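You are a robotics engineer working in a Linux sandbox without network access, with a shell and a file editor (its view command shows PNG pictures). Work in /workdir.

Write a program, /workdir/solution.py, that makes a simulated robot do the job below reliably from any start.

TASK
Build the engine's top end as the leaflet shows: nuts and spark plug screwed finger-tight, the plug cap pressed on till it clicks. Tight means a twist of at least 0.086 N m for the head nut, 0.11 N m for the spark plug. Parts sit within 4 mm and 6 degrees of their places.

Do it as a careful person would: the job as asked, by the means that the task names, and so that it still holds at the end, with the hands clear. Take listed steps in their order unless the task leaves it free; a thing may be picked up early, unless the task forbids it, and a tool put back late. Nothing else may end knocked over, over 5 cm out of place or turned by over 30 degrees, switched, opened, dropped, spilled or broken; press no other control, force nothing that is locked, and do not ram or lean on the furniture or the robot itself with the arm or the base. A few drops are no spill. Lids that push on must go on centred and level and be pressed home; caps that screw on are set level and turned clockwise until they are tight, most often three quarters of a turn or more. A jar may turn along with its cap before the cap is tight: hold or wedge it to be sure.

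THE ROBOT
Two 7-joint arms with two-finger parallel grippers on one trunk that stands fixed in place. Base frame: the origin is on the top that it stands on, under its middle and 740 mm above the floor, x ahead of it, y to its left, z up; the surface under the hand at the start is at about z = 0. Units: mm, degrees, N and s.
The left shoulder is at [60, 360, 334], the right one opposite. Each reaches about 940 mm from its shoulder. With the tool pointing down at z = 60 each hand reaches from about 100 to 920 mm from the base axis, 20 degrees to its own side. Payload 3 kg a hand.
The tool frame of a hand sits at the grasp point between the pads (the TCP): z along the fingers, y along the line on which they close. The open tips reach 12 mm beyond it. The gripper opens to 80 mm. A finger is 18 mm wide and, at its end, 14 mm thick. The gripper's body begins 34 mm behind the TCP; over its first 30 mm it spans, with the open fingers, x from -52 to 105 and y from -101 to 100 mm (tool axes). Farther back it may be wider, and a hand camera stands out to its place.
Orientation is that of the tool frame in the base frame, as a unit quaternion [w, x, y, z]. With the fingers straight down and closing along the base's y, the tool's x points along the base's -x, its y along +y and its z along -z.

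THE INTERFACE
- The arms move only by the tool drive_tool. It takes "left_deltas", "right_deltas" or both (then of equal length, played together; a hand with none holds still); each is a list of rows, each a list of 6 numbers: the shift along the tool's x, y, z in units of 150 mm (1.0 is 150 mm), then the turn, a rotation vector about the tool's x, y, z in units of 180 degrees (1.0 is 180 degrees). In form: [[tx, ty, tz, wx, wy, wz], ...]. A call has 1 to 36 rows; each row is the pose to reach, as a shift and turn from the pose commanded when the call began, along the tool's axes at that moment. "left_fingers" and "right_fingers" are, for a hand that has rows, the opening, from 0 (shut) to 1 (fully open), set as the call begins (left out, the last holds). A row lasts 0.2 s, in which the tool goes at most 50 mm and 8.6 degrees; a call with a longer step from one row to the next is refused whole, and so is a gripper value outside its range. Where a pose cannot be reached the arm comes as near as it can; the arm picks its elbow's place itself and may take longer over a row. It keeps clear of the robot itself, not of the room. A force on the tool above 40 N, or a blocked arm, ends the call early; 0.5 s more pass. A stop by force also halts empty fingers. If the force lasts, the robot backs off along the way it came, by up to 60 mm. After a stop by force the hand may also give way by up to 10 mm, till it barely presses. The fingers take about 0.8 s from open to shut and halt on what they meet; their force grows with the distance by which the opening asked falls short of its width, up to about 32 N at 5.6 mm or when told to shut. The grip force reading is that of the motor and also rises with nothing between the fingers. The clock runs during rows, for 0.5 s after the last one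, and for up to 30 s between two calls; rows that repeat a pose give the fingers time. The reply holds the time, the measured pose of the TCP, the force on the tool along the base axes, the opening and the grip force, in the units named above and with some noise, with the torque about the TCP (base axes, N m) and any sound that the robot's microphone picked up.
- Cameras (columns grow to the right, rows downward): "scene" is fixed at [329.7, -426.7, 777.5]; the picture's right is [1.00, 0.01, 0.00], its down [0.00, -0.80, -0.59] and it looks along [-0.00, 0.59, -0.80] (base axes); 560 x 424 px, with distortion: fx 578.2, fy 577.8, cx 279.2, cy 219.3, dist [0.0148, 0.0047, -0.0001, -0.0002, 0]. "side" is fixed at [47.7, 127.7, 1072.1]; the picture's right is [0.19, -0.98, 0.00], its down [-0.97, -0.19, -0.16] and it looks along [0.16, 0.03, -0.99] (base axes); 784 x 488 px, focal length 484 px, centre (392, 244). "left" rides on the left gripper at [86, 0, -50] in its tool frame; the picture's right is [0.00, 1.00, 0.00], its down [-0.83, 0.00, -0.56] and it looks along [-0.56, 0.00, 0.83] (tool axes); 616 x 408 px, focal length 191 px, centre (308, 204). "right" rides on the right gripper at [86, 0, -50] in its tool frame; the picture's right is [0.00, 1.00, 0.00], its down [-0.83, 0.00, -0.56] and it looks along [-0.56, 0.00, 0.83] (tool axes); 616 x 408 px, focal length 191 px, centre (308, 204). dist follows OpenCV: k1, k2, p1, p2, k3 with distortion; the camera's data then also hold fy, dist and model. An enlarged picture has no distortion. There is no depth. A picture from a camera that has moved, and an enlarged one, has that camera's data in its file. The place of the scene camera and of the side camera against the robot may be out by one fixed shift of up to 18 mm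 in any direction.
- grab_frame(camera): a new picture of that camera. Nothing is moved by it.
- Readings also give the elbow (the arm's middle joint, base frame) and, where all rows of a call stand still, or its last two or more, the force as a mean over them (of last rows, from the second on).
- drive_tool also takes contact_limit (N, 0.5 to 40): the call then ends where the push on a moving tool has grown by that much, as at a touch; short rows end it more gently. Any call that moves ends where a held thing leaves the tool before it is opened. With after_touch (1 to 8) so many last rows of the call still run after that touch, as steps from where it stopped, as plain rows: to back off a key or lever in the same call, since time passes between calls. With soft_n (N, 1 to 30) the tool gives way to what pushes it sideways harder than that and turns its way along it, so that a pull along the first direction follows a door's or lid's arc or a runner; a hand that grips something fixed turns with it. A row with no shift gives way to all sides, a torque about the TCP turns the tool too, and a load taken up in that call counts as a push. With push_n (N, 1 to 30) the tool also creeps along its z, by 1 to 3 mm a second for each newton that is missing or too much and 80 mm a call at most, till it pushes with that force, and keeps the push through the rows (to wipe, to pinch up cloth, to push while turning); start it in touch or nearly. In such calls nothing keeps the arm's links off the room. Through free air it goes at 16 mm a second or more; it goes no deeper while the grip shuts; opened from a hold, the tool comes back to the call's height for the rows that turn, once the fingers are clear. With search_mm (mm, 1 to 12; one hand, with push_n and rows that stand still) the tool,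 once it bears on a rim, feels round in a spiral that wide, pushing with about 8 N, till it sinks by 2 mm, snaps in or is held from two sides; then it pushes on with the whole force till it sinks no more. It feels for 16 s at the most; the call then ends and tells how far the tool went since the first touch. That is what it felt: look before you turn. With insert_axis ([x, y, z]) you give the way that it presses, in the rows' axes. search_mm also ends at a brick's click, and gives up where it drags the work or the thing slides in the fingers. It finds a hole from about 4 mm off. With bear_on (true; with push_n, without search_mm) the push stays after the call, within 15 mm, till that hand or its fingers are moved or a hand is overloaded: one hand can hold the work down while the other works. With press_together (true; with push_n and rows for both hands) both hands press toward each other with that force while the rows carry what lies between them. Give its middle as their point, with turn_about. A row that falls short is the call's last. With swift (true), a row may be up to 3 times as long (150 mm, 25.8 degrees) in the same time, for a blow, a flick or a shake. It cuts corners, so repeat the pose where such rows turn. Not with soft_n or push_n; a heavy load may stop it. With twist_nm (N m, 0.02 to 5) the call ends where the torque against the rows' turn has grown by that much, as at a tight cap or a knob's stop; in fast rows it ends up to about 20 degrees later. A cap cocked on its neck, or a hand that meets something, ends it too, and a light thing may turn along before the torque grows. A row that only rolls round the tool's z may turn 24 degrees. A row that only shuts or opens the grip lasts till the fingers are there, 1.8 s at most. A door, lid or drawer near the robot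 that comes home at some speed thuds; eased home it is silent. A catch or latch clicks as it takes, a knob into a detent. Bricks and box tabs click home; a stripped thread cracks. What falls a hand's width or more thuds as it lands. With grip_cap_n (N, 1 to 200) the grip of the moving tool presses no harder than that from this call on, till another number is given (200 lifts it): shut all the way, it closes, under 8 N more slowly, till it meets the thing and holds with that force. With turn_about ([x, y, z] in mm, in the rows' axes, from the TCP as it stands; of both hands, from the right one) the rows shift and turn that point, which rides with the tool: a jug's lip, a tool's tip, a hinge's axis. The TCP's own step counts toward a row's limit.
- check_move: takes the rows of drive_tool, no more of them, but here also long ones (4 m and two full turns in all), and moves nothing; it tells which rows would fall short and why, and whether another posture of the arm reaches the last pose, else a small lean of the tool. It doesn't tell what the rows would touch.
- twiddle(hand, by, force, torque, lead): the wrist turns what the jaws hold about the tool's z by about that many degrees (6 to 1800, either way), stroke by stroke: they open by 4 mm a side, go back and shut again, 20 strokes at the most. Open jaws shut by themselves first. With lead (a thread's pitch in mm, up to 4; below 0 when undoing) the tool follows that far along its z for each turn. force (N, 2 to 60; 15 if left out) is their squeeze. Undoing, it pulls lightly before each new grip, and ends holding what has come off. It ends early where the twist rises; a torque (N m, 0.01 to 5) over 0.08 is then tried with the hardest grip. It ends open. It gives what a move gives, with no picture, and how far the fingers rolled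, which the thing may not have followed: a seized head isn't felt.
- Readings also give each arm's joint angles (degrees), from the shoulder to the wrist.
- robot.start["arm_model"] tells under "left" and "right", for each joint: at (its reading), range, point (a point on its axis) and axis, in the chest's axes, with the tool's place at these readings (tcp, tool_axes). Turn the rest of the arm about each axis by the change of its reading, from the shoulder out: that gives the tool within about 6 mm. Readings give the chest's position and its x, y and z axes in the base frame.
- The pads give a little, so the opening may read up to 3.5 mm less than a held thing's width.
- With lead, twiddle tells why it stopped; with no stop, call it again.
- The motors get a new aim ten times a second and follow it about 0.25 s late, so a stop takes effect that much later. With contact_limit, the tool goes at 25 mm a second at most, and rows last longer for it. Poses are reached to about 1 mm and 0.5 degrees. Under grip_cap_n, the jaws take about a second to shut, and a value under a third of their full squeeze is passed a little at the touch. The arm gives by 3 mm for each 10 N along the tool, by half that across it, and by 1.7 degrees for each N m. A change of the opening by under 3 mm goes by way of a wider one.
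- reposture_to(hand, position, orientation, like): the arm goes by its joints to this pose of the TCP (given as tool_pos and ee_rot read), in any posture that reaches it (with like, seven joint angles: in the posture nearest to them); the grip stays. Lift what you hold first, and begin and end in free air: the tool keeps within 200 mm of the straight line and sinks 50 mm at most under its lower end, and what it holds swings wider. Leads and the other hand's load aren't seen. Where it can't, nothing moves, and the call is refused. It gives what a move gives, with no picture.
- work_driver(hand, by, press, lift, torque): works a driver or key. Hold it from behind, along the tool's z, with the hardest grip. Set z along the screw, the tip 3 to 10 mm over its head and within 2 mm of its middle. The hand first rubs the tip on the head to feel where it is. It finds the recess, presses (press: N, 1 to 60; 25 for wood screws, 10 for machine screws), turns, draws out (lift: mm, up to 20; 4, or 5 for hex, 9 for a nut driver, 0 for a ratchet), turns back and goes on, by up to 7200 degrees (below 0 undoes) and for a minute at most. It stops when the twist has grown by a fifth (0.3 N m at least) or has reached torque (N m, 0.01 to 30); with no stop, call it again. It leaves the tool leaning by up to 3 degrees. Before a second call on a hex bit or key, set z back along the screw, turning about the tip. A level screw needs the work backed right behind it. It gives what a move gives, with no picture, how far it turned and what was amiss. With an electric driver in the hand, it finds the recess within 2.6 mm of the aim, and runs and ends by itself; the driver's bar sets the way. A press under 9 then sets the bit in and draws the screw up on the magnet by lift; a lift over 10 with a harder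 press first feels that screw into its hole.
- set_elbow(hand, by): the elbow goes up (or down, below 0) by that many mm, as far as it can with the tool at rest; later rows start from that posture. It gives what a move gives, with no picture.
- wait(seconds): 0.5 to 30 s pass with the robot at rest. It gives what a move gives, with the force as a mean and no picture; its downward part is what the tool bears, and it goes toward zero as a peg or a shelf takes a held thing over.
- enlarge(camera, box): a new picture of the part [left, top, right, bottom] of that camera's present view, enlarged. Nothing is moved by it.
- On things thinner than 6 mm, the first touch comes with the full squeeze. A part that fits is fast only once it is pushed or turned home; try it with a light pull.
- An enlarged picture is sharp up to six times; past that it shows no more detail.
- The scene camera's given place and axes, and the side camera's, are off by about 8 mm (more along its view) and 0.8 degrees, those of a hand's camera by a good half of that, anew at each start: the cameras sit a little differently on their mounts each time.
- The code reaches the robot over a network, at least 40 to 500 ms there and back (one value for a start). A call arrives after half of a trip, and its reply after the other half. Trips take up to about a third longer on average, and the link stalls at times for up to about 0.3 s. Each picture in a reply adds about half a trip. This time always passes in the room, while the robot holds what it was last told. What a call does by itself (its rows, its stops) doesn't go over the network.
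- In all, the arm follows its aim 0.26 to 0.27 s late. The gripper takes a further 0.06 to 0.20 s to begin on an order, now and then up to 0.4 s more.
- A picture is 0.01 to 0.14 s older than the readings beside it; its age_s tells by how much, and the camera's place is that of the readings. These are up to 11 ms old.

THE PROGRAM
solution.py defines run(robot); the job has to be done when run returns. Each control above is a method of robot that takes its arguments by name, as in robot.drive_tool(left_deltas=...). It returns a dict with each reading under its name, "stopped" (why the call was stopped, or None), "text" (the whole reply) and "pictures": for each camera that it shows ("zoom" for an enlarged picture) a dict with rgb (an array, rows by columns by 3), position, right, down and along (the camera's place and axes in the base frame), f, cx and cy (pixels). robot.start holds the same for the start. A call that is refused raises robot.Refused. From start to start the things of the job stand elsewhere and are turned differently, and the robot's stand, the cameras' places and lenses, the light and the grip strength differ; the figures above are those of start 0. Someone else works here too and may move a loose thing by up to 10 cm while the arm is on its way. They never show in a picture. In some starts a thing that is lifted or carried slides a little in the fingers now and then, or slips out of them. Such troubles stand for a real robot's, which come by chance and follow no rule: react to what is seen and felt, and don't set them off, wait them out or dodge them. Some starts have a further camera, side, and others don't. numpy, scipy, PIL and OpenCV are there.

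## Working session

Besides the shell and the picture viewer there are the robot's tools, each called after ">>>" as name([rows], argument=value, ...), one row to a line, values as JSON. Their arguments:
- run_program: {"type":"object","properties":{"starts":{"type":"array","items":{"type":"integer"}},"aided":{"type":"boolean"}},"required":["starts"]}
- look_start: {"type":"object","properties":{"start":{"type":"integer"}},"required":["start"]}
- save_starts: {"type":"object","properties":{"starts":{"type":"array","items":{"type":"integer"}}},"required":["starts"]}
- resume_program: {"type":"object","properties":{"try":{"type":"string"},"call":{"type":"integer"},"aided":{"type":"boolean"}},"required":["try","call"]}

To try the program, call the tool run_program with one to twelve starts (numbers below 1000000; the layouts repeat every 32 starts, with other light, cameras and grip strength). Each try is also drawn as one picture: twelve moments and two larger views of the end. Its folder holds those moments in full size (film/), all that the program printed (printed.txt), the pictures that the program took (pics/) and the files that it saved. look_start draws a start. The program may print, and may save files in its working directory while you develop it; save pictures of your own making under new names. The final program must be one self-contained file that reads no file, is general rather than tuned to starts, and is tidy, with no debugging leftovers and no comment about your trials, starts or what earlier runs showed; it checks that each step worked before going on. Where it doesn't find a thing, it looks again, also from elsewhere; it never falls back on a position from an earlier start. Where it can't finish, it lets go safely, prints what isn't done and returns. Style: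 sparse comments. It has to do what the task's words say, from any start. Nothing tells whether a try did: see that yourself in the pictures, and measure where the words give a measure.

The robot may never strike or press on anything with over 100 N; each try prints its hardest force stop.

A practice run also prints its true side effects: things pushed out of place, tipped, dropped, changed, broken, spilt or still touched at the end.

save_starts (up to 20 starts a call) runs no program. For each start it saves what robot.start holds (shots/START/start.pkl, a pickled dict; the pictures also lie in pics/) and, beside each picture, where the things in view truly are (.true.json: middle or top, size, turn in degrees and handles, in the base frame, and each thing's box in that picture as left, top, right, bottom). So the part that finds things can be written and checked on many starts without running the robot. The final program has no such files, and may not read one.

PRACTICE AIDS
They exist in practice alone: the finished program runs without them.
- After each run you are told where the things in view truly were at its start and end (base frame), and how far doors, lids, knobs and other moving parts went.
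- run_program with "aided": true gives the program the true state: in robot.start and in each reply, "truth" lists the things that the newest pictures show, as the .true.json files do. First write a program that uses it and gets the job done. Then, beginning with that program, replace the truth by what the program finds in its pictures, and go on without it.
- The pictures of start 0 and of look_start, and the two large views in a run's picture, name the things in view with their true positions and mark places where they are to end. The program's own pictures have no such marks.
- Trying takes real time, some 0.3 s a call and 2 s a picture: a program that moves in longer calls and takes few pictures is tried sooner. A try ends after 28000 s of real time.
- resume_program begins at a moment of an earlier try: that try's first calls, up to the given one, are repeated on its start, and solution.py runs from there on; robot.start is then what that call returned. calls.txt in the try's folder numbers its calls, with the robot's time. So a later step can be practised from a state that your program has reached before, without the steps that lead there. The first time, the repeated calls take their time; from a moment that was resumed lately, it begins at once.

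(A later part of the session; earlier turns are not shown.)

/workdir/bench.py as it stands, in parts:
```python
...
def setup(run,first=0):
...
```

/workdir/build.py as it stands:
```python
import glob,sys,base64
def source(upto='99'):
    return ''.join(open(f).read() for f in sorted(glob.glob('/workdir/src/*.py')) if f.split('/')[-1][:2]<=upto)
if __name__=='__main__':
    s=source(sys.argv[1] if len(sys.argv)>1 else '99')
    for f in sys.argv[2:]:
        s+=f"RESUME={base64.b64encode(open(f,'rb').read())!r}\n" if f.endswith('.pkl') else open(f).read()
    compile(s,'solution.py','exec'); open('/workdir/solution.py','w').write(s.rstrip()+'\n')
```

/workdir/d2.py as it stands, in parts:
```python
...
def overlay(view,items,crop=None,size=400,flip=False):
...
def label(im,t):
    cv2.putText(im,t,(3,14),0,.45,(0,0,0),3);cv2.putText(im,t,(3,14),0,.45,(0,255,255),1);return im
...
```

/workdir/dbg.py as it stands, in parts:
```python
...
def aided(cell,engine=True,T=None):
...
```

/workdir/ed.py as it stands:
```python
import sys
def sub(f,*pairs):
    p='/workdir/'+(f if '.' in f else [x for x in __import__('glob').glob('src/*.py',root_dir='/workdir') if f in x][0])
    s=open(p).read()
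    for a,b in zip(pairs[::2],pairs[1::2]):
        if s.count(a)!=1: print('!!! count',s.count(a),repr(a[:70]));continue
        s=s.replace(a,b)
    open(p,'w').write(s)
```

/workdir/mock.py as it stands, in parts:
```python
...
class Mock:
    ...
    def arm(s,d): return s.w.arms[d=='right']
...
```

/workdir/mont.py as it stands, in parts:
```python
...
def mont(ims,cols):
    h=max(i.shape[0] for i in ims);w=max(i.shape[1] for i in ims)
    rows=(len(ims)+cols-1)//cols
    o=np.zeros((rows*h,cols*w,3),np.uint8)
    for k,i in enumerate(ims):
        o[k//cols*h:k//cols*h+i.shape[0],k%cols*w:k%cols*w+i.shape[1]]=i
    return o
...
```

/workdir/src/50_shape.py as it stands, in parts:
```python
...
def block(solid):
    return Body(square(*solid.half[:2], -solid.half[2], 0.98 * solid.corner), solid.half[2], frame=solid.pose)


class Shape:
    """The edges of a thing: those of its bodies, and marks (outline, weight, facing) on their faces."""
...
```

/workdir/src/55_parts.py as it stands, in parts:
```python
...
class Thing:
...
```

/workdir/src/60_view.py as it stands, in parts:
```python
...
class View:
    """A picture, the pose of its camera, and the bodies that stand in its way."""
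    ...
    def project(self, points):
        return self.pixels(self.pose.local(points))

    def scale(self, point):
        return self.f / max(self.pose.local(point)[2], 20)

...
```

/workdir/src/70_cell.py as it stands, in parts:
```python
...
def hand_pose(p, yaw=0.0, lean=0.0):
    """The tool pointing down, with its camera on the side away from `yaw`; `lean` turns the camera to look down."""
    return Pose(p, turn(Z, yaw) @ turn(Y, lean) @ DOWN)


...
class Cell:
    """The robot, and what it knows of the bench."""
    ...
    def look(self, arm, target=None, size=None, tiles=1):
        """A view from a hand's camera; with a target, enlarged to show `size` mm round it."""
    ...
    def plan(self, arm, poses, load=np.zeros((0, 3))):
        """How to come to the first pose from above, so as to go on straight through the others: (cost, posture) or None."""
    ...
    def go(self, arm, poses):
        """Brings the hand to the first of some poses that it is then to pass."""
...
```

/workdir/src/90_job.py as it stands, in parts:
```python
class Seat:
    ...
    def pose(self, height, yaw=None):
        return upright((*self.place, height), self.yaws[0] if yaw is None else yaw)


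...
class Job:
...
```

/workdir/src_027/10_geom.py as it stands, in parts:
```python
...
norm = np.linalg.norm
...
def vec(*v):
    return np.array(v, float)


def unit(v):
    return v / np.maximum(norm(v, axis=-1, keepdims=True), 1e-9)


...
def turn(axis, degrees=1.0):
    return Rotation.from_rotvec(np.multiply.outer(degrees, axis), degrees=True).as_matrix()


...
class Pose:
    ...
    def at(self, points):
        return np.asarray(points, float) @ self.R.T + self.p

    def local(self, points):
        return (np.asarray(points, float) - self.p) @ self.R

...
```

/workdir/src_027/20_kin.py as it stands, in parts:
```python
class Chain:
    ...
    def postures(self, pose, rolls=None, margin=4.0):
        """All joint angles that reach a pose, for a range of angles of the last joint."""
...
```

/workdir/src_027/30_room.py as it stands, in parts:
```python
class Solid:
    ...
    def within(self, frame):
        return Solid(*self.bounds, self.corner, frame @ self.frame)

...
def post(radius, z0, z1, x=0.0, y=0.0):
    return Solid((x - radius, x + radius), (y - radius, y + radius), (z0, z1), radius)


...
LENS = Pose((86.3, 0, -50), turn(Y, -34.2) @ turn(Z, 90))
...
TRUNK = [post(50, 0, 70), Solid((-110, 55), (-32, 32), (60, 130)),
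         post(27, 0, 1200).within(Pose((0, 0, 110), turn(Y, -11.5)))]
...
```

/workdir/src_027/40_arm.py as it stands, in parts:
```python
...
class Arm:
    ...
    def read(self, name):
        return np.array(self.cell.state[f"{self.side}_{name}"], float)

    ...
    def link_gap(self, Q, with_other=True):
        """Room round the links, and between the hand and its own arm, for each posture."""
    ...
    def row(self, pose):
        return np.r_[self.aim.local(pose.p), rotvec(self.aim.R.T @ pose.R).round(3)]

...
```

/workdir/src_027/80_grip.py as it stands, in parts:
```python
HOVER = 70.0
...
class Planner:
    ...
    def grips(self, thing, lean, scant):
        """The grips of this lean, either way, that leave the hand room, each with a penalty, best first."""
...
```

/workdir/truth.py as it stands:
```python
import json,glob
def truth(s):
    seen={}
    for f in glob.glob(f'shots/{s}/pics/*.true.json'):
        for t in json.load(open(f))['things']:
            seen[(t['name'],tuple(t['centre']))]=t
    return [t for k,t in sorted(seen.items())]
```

View /workdir/v/a.png

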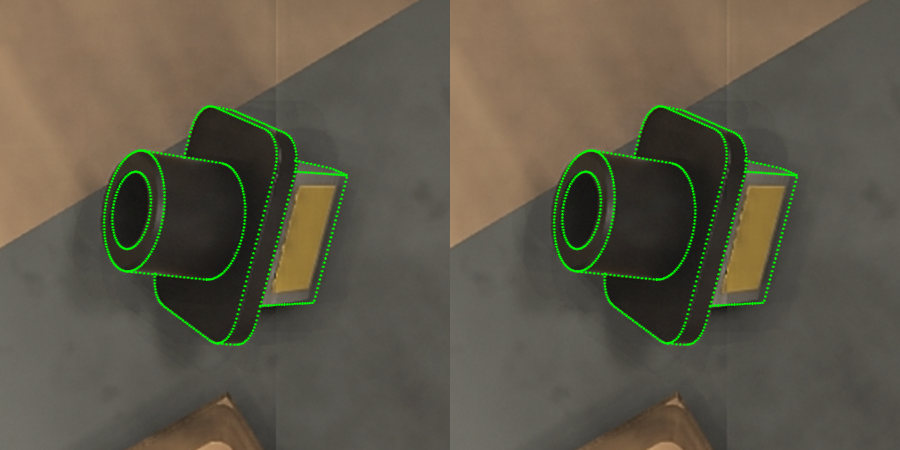

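```bash
cd /workdir; cat > e11.py <<'E'
from ed import sub
sub('75_','''        """A view of a place from above, as a list that is empty if no hand gets there."""
        bearings = [(a, e, distance + d, 4 * (90 - e) + abs(d) + self.rng.uniform(0, 60))
                    for a in range(0, 360, 30) for e in (90, 80, 65) for d in (0, 50, -50)]
''','''        """A view of a place from above and from a new side, as a list that is empty if no hand gets there."""
        used = [unit(eye - target) for place, eye in self.sights if norm(place - target) < 40]
        bearings = [(a, e, distance + d, 4 * (90 - e) + abs(d) + 250 * sum(u @ turn(Z, a) @ turn(Y, -e) @ X > 0.95 for u in used))
                    for a in range(0, 360, 30) for e in (90, 80, 65) for d in (0, 50, -50)]
''','''                return [self.cell.look(arm, target, size, 2)]''','''                self.sights.append((target, (arm.pose @ LENS).p))
                return [self.cell.look(arm, target, size, 2)]''','''        self.cell, self.rng = cell, np.random.default_rng(0)
        self.examined, self.missed = [], []''','''        self.cell = cell
        self.sights, self.examined, self.missed = [], [], []''')
E
python3 e11.py; export OMP_NUM_THREADS=1; (timeout 1500 python3 mock.py 13 4 14 9 15 8 22 0 > o0.txt 2>&1 &) ; (timeout 1500 python3 mock.py 16 31 27 10 29 20 5 > o1.txt 2>&1 &) ; sleep 570; cat o0.txt o1.txt
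```

```text
(no output)
```

```bash
cd /workdir; for n in 13 16; do echo == $n; grep -vE "confirm|in hand|host|inspect|checkpoint|truth|fed|gripped|MOCK|sits" m/$n/log.txt | sed 's/np.float64//g' | cut -c1-200 | tail -22; done; cat o0.txt o1.txt
```

```text
== 13
[72 72s p8] TROUBLE no hand gets at the dowel
[107 107s p14] examined dowel [-241.04 -120.97    8.  ] 2 [('dowel', (1.33), 0), ('dowel', (0.53), 89), ('dowel', (0.53), 89), ('dowel', (0.31), 87)]
[107 107s p14] found dowel 1.00 [-241.06 -121.      8.  ] 0.00 None
[107 107s p14] TROUBLE no hand gets at the dowel
[134 134s p20] examined dowel [-241.28 -121.05    8.  ] 2 [('dowel', (1.31), 0), ('dowel', (0.55), 90), ('dowel', (0.43), 88), ('dowel', (0.42), 89)]
[134 134s p20] found dowel 0.74 [-241.06 -121.07    7.98] 0.00 None
[134 134s p20] TROUBLE no hand gets at the dowel
[155 155s p24] found dowel 0.83 [-241.14 -121.11    8.  ] 0.00 None
[155 155s p24] TROUBLE no hand gets at the dowel
[185 185s p30] examined dowel [-240.87 -121.16    8.  ] 2 [('dowel', (1.34), 0), ('dowel', (0.5), 90), ('dowel', (0.46), 90), ('dowel', (0.31), 87)]
[185 185s p30] found dowel 1.00 [-241.05 -121.      7.99] 0.00 None
[185 185s p30] TROUBLE no hand gets at the dowel
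[221 221s p36] examined dowel [-241.06 -121.26    8.  ] 2 [('dowel', (1.32), 0), ('dowel', (0.44), 89), ('dowel', (0.32), 87), ('dowel', (0.31), 93)]
[221 221s p36] found dowel 0.74 [-241.06 -121.04    8.  ] 0.00 None
[221 221s p36] TROUBLE no hand gets at the dowel
[244 244s p40] found dowel 0.86 [-241.21 -121.08    8.  ] 0.00 None
[244 244s p40] TROUBLE no hand gets at the dowel
[280 280s p46] examined dowel [-241.13 -121.18    8.  ] 2 [('dowel', (1.29), 0), ('dowel', (0.38), 91), ('dowel', (0.31), 87), ('dowel', (0.29), 87)]
[280 280s p46] found dowel 0.97 [-241.08 -121.05    7.99] 0.00 None
[280 280s p46] TROUBLE no hand gets at the dowel
[317 317s p52] examined dowel [-240.85 -121.      8.  ] 2 [('dowel', (1.33), 0), ('dowel', (0.54), 89), ('dowel', (0.52), 90), ('dowel', (0.31), 87)]
[317 317s p52] found dowel 0.75 [-241.06 -121.      7.99] 0.00 None
== 16
[363 363s p34] take nut right 0.00 [ 0.  0. 17.] 27 [-209. -277.    0.] 0.00
[402 402s p37] twiddle 1800 the twist rose [-21.75  22.29 192.97] [0.   0.   4.25] [ 48.37  58.08  43.68  59.15 -37.34  74.18  -3.47] [21.17]
[405 405s p38] ===== nut real 129 cpu 129 mem 131
[405 405s p38] take nut right 0.00 [ 0.  0. 17.] 27 [ -92. -129.    0.] 0.00
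[435 435s p41] twiddle 1800 the twist rose [ 23.61 -23.74 192.9 ] [0.  0.  4.2] [  66.88   43.4     0.97   71.94   -0.04   64.75 -112.4 ] [60.]
[441 441s p42] ===== nut real 131 cpu 131 mem 132
[441 441s p42] take nut left 10.00 [ 0.  0. 17.] 27 [ 69. 117.   0.] 0.00
[485 485s p46] regrip nut right [ 0.  0. 17.] 199.00
[496 496s p46] twiddle 1800 the twist rose [-23.29 -23.09 193.  ] [0. 0. 0.] [ 46.03  45.43  35.55  77.28 -27.03  65.73  53.87] [45.73]
[502 502s p47] ===== nut real 134 cpu 135 mem 132
[502 502s p47] TROUBLE no hand gets at the nut
[515 515s p50] examined nut [-130.99   -0.85    8.49] 0 []
[515 515s p50] examined nut [-53.5  -12.22  12.81] 0 []
[515 515s p50] examined nut [-131.     -0.94    8.96] 0 []
[520 520s p51] examined nut [-53.5  -12.22  12.81] 0 []
[554 554s p56] examined nut [51.23  1.37 15.38] 1 [('nut', (0.1), 93)]
[554 554s p56] examined nut [-51.01  10.4   12.96] 0 []
[605 605s p64] examined nut [51.57 19.58 12.94] 2 [('nut', (0.05), 94)]
[694 694s p76] examined nut [ -51.27 -111.95   12.8 ] 2 [('nut', (0.18), 99), ('nut', (0.18), 96), ('nut', (0.12), 93), ('nut', (0.08), 95)]
[694 694s p76] TROUBLE the nut was not found
[870 870s p100] TROUBLE the nut was not found
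[895 895s p105] examined nut [ 51.32 -99.08  13.19] 2 [('nut', (0.2), 93), ('nut', (0.2), 94), ('nut', (0.14), 93)]
```

```bash
cd /workdir; pkill -f mock.py; cat > h4.py <<'E'
from bench import *
ims=[]
for run,c in (('020_start13',(-241,-121,8)),('020_start16',(-131,-1,9)),('020_start31',(-75,145,19))):
    cell,V,T=setup(run);c=cell.engine.at(c);print(run,cell.engine.p,[a.shoulder for a in cell.arms],c)
    sh=Shape([block(s) for s in TRUNK[:2]+[post(27,0,300).within(Pose((0,0,110),turn(Y,-11.5)))]+cell.arms[0].base+cell.arms[1].base],step=4)
    pic=cell.robot.start['pictures']['scene'];W=[View(pic)]+sorted(V,key=lambda v:norm(v.project(c)-vec(*v.rgb.shape[1::-1])/2))[:2]
    for v in W:
        v.screens=[];im=overlay(v,[(sh,Pose())]);u=v.project(c);s=1.0*1.3/v.scale(c)
        im=cv2.warpAffine(im,np.array([[s,0,300-s*u[0]],[0,s,220-s*u[1]]]),(600,440),flags=cv2.INTER_CUBIC);cv2.circle(im,(300,220),18,(255,0,255));ims.append(label(im,run))
cv2.imwrite('v/a.png',mont(ims,3))
E
OMP_NUM_THREADS=1 python3 h4.py
```

```text
020_start13 [319.49 155.6   -0.58] [array([ 60.1, 359.8, 334.1]), array([  60.1, -360.2,  334.1])] [78.48 34.63  7.42]
020_start16 [319.66 355.32  -0.29] [array([ 59.96, 360.02, 333.9 ]), array([  60.24, -359.98,  333.9 ])] [188.65 354.51   8.71]
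020_start31 [269.94 155.7   -0.96] [array([ 59.86, 360.12, 334.  ]), array([  60.14, -359.88,  334.  ])] [194.78 300.62  18.04]
```

View /workdir/v/a.png

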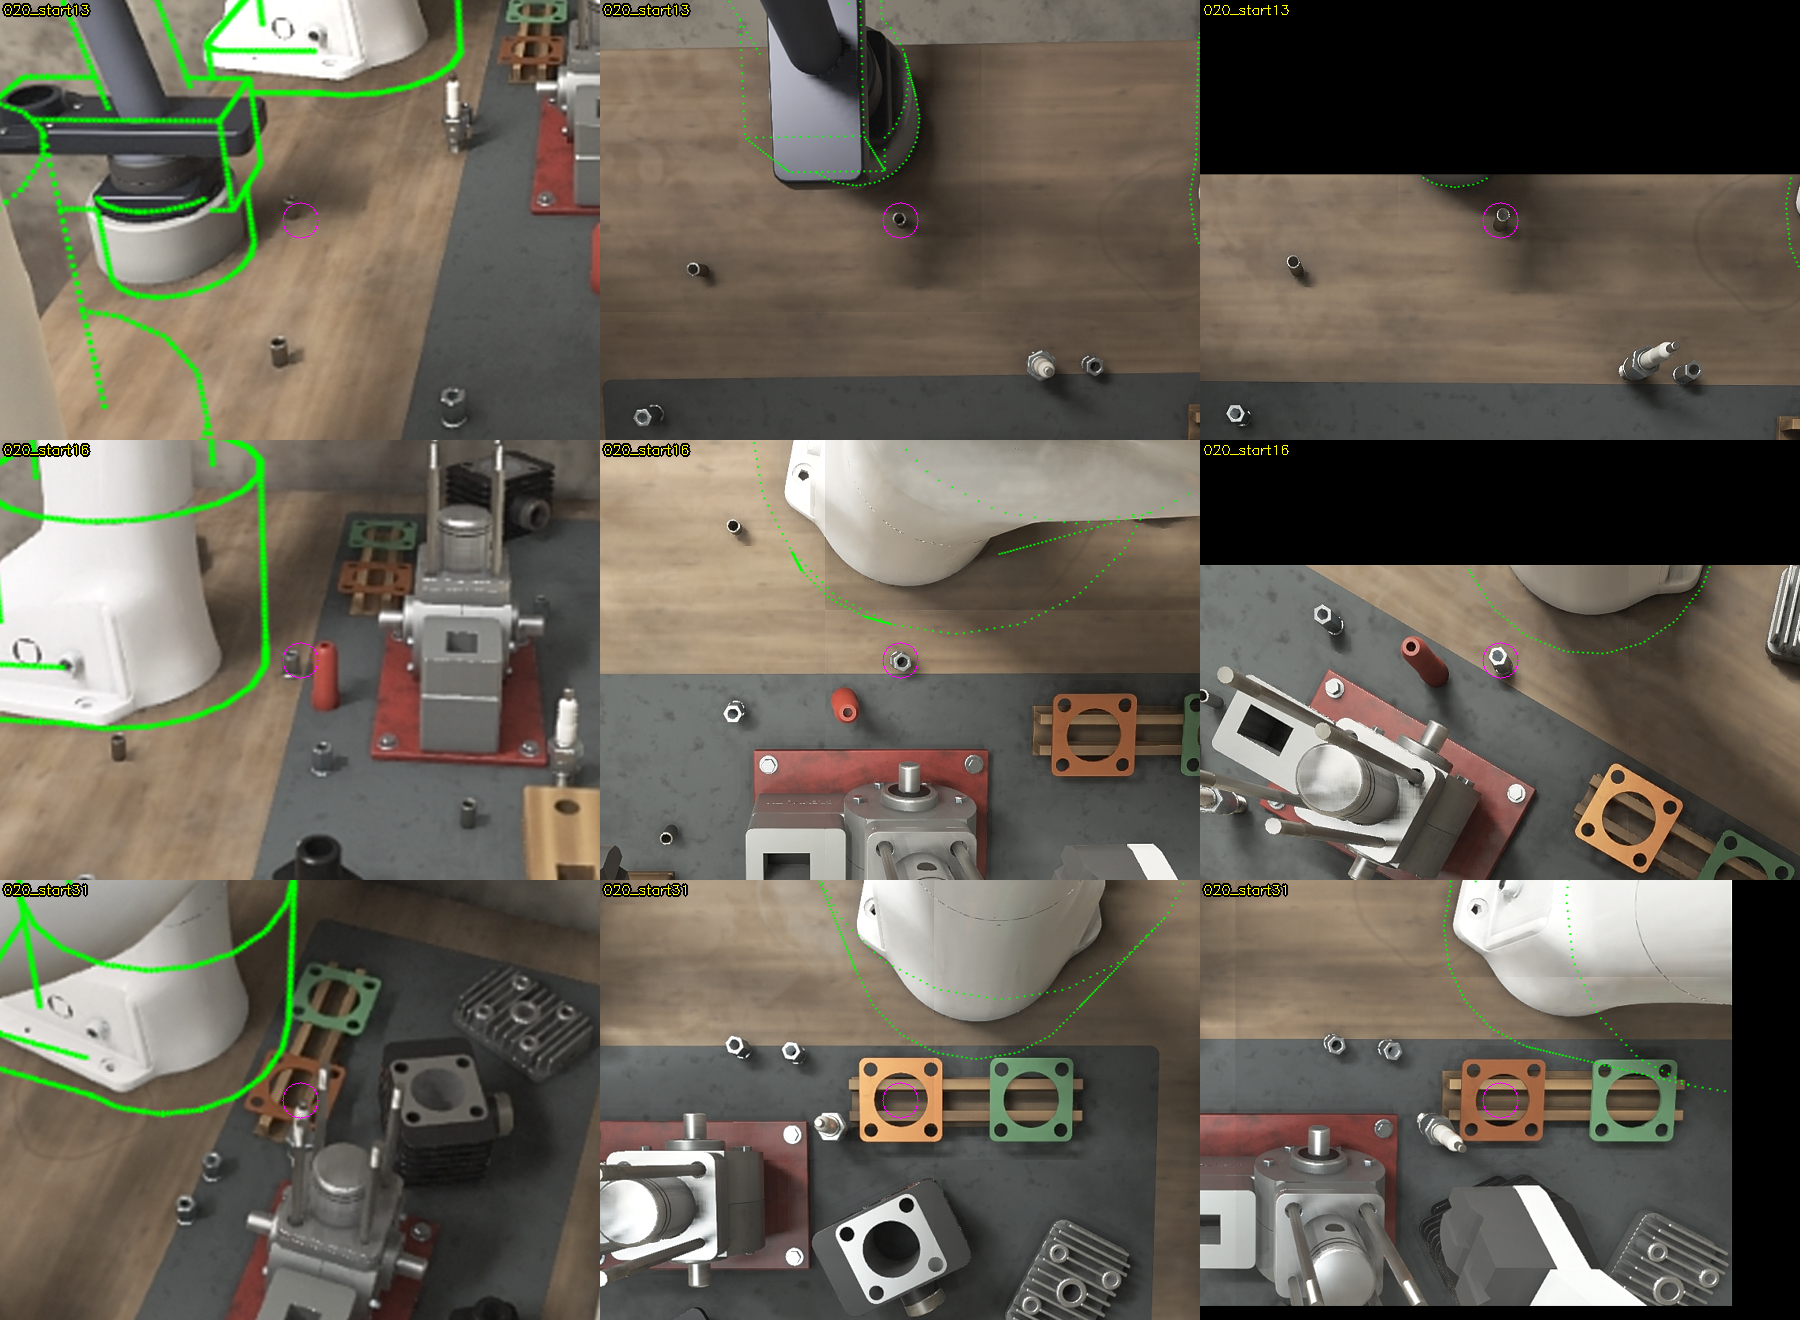

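```bash
cd /workdir; cat > p1.py <<'E'
import sys
A=sys.argv[1:];sys.argv=['x']
exec(open('/workdir/mock.py').read().split("if __name__")[0])
def scene(n):
    rb=Mock(n);job=Job(rb);cell=job.cell;aided(cell);cell.things=[Thing(x.kind,x.pose) for x in rb.w.things]
    for a in cell.arms: a.engine=cell.engine
    return job,cell
def probe(job,t,scant=False):
    cell=job.cell
    for lean in range(0,90,10):
        G=job.planner.grips(t,lean,scant);out=[]
        for a in cell.ready:
            n=r=0;best=-99
            for _,g in G:
                tool=t.pose@g.pose;Q=a.chain.postures(tool);Q=Q[(abs(Q[:,0])<150)&(abs(Q[:,2])<100)]
                if len(Q): r+=1;best=max(best,a.link_gap(Q,False).max())
                n+=bool(cell.plan(a,[tool+Z*HOVER,tool]))
            out.append((a.side,r,round(float(best)),n))
        print(lean,len(G),out,flush=True)
if __name__=='__main__':
  for n,c in ((13,(-241,-121,8)),(16,(-131,-1,9)),(31,(-75,145,19))):
    job,cell=scene(n);t=min(cell.things,key=lambda t:norm(cell.engine.local(t.middle)-c));print(n,t.kind.name)
    cell.things=[t];probe(job,t);print('scant');probe(job,t,True)
E
OMP_NUM_THREADS=1 python3 p1.py; grep -n "100, 0, 158\|158" src_0*/30_room.py | head -3; grep -l check_move *.py | head -20
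```

```text
13 dowel
0 0 [('left', 0, -99, 0), ('right', 0, -99, 0)]
10 0 [('left', 0, -99, 0), ('right', 0, -99, 0)]
20 0 [('left', 0, -99, 0), ('right', 0, -99, 0)]
30 0 [('left', 0, -99, 0), ('right', 0, -99, 0)]
40 0 [('left', 0, -99, 0), ('right', 0, -99, 0)]
50 0 [('left', 0, -99, 0), ('right', 0, -99, 0)]
60 0 [('left', 0, -99, 0), ('right', 0, -99, 0)]
70 0 [('left', 0, -99, 0), ('right', 0, -99, 0)]
80 0 [('left', 0, -99, 0), ('right', 0, -99, 0)]
scant
0 0 [('left', 0, -99, 0), ('right', 0, -99, 0)]
10 0 [('left', 0, -99, 0), ('right', 0, -99, 0)]
20 0 [('left', 0, -99, 0), ('right', 0, -99, 0)]
30 0 [('left', 0, -99, 0), ('right', 0, -99, 0)]
40 0 [('left', 0, -99, 0), ('right', 0, -99, 0)]
50 0 [('left', 0, -99, 0), ('right', 0, -99, 0)]
60 0 [('left', 0, -99, 0), ('right', 0, -99, 0)]
70 0 [('left', 0, -99, 0), ('right', 0, -99, 0)]
80 0 [('left', 0, -99, 0), ('right', 0, -99, 0)]
16 nut
0 0 [('left', 0, -99, 0), ('right', 0, -99, 0)]
10 0 [('left', 0, -99, 0), ('right', 0, -99, 0)]
20 0 [('left', 0, -99, 0), ('right', 0, -99, 0)]
30 0 [('left', 0, -99, 0), ('right', 0, -99, 0)]
40 0 [('left', 0, -99, 0), ('right', 0, -99, 0)]
50 0 [('left', 0, -99, 0), ('right', 0, -99, 0)]
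60 0 [('left', 0, -99, 0), ('right', 0, -99, 0)]
70 0 [('left', 0, -99, 0), ('right', 0, -99, 0)]
80 0 [('left', 0, -99, 0), ('right', 0, -99, 0)]
scant
0 0 [('left', 0, -99, 0), ('right', 0, -99, 0)]
10 0 [('left', 0, -99, 0), ('right', 0, -99, 0)]
20 0 [('left', 0, -99, 0), ('right', 0, -99, 0)]
30 0 [('left', 0, -99, 0), ('right', 0, -99, 0)]
40 0 [('left', 0, -99, 0), ('right', 0, -99, 0)]
50 0 [('left', 0, -99, 0), ('right', 0, -99, 0)]
60 0 [('left', 0, -99, 0), ('right', 0, -99, 0)]
70 0 [('left', 0, -99, 0), ('right', 0, -99, 0)]
80 0 [('left', 0, -99, 0), ('right', 0, -99, 0)]
31 head gasket
0 0 [('left', 0, -99, 0), ('right', 0, -99, 0)]
10 0 [('left', 0, -99, 0), ('right', 0, -99, 0)]
20 0 [('left', 0, -99, 0), ('right', 0, -99, 0)]
30 0 [('left', 0, -99, 0), ('right', 0, -99, 0)]
40 0 [('left', 0, -99, 0), ('right', 0, -99, 0)]
50 0 [('left', 0, -99, 0), ('right', 0, -99, 0)]
60 0 [('left', 0, -99, 0), ('right', 0, -99, 0)]
70 0 [('left', 0, -99, 0), ('right', 0, -99, 0)]
80 0 [('left', 0, -99, 0), ('right', 0, -99, 0)]
scant
0 0 [('left', 0, -99, 0), ('right', 0, -99, 0)]
10 0 [('left', 0, -99, 0), ('right', 0, -99, 0)]
20 0 [('left', 0, -99, 0), ('right', 0, -99, 0)]
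30 0 [('left', 0, -99, 0), ('right', 0, -99, 0)]
40 0 [('left', 0, -99, 0), ('right', 0, -99, 0)]
50 0 [('left', 0, -99, 0), ('right', 0, -99, 0)]
60 0 [('left', 0, -99, 0), ('right', 0, -99, 0)]
70 0 [('left', 0, -99, 0), ('right', 0, -99, 0)]
80 0 [('left', 0, -99, 0), ('right', 0, -99, 0)]
src_023/30_room.py:71:    return [post(64, 0, z - 50, x, y), post(96, 0, 158, x, y), Solid((x - 135, x + 35), (y - 96, y + 96), (0, 45), 20)]
src_024/30_room.py:71:    return [post(64, 0, z - 50, x, y), post(100, 0, 158, x, y), Solid((x - 135, x + 35), (y - 96, y + 96), (0, 45), 20)]
src_026/30_room.py:73:    return [post(64, 0, z - 50, x, y), post(100, 0, 158, x, y), Solid((x - 135, x + 35), (y - 96, y + 96), (0, 45), 20)]
```

```bash
cd /workdir; cat > c6.py <<'E'
def run(robot):
    cell=Cell(robot);aided(cell);L,R=cell.arms;out=[]
    for arm in (R,L):
      for name,axis,az in (('leftbase',L.shoulder*vec(1,1,0),0),('leftbase',L.shoulder*vec(1,1,0),-45),('trunk',vec(0,0,0),20)):
        d=turn(Z,az)@X
        for yaw in (180,90,135):
          try: cell.go(arm,[hand_pose(axis+d*300+Z*330,az+yaw)])
          except Failed as e: out.append((arm.side,name,az,yaw,str(e)));continue
          for z in (20,70,120,170):
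            rows=[arm.row(hand_pose(axis+d*r+Z*z,az+yaw)) for r in np.arange(240,60,-5)]
            r=robot.check_move(**{arm.side+'_deltas':(np.array(rows)/vec(150,150,150,180,180,180)).tolist()})
            out.append((arm.side,name,az,yaw,z,r['text'][:700]))
    open('cm.txt','w').write('\n'.join(map(str,out)))
E
python3 build.py 99 dbg.py c6.py
```

```text
(no output)
```

>>> run_program(starts=[16], aided=true)

```text
start 16: the program ran to its end; ended at 95 s after 92 calls; force stops 0; side effects: none; picture: runs/029_start16/film.png
truly, at the start (base frame, mm): hollow dowel middle [326.0, 173.0, 8.0], turned -67.0 degrees; hollow dowel middle [88.0, 228.0, 8.0], turned -47.0 degrees; base gasket middle [245.0, 600.0, 19.0], turned -90.0 degrees; head gasket middle [245.0, 500.0, 19.0], turned -90.0 degrees; cylinder barrel middle [366.0, 666.0, 33.0], turned 41.0 degrees; cylinder head middle [35.0, 563.0, 12.0], turned -72.0 degrees; reed valve middle [244.0, 77.0, 25.0], turned -41.0 degrees; head nut middle [389.0, 472.0, 9.0], turned -40.0 degrees; head nut middle [189.0, 354.0, 9.0], turned -52.0 degrees; head nut middle [228.0, 226.0, 9.0], turned -152.0 degrees; head nut middle [111.0, 78.0, 9.0], turned -178.0 degrees; spark plug middle [389.0, 223.0, 36.0], turned 113.0 degrees; plug cap middle [221.0, 312.0, 25.0], turned -104.0 degrees; top end leaflet middle [552.0, 276.0, 133.0], turned -87.0 degrees
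truly, at the end (base frame, mm): hollow dowel middle [326.0, 173.0, 8.0], turned -67.0 degrees; hollow dowel middle [88.0, 228.0, 8.0], turned -47.0 degrees; base gasket middle [245.0, 600.0, 19.0], turned -90.0 degrees; head gasket middle [245.0, 500.0, 19.0], turned -90.0 degrees; cylinder barrel middle [366.0, 666.0, 33.0], turned 41.0 degrees; cylinder head middle [35.0, 563.0, 12.0], turned -72.0 degrees; reed valve middle [244.0, 77.0, 25.0], turned -41.0 degrees; head nut middle [389.0, 472.0, 9.0], turned -40.0 degrees; head nut middle [189.0, 354.0, 9.0], turned -52.0 degrees; head nut middle [228.0, 226.0, 9.0], turned -152.0 degrees; head nut middle [111.0, 78.0, 9.0], turned -178.0 degrees; spark plug middle [389.0, 223.0, 36.0], turned 113.0 degrees; plug cap middle [221.0, 312.0, 25.0], turned -104.0 degrees; top end leaflet middle [552.0, 276.0, 133.0], turned -87.0 degrees; scrap tray middle [325.0, -155.0, 15.0], turned -90.0 degrees; rusty spring middle [415.0, -515.0, 59.0], turned -90.0 degrees
```

```bash
cd /workdir; head -5 runs/029*/cm.txt; wc runs/029*/cm.txt
```

```text
('right', 'leftbase', 0, 180, 'the right arm does not reach [360. 360. 330.]')
('right', 'leftbase', 0, 90, 'the right arm does not reach [360. 360. 330.]')
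('right', 'leftbase', 0, 135, 'the right arm does not reach [360. 360. 330.]')
('right', 'leftbase', -45, 180, 20, "right hand would fall short: row 19, 20, 21, 22, 23, 24, 25, 26, 27, 28, 29, 30, 31, 32, 33, 34, 35, 36 (row 19: the arm would meet the robot's body; short by 7.0 mm and 0.0 degrees; no clear posture reaches the last pose from here)")
('right', 'leftbase', -45, 180, 70, 'right hand would fall short: row 15, 16, 17, 18, 19, 20, 21, 22, 23, 24, 25, 26, 27, 28, 29, 30, 31, 32, 33, 34, 35, 36 (row 15: the arm would meet the other arm; short by 5.0 mm and 0.0 degrees; no clear posture reaches the last pose from here)')
   62  3293 15959 runs/029_start16/cm.txt
```

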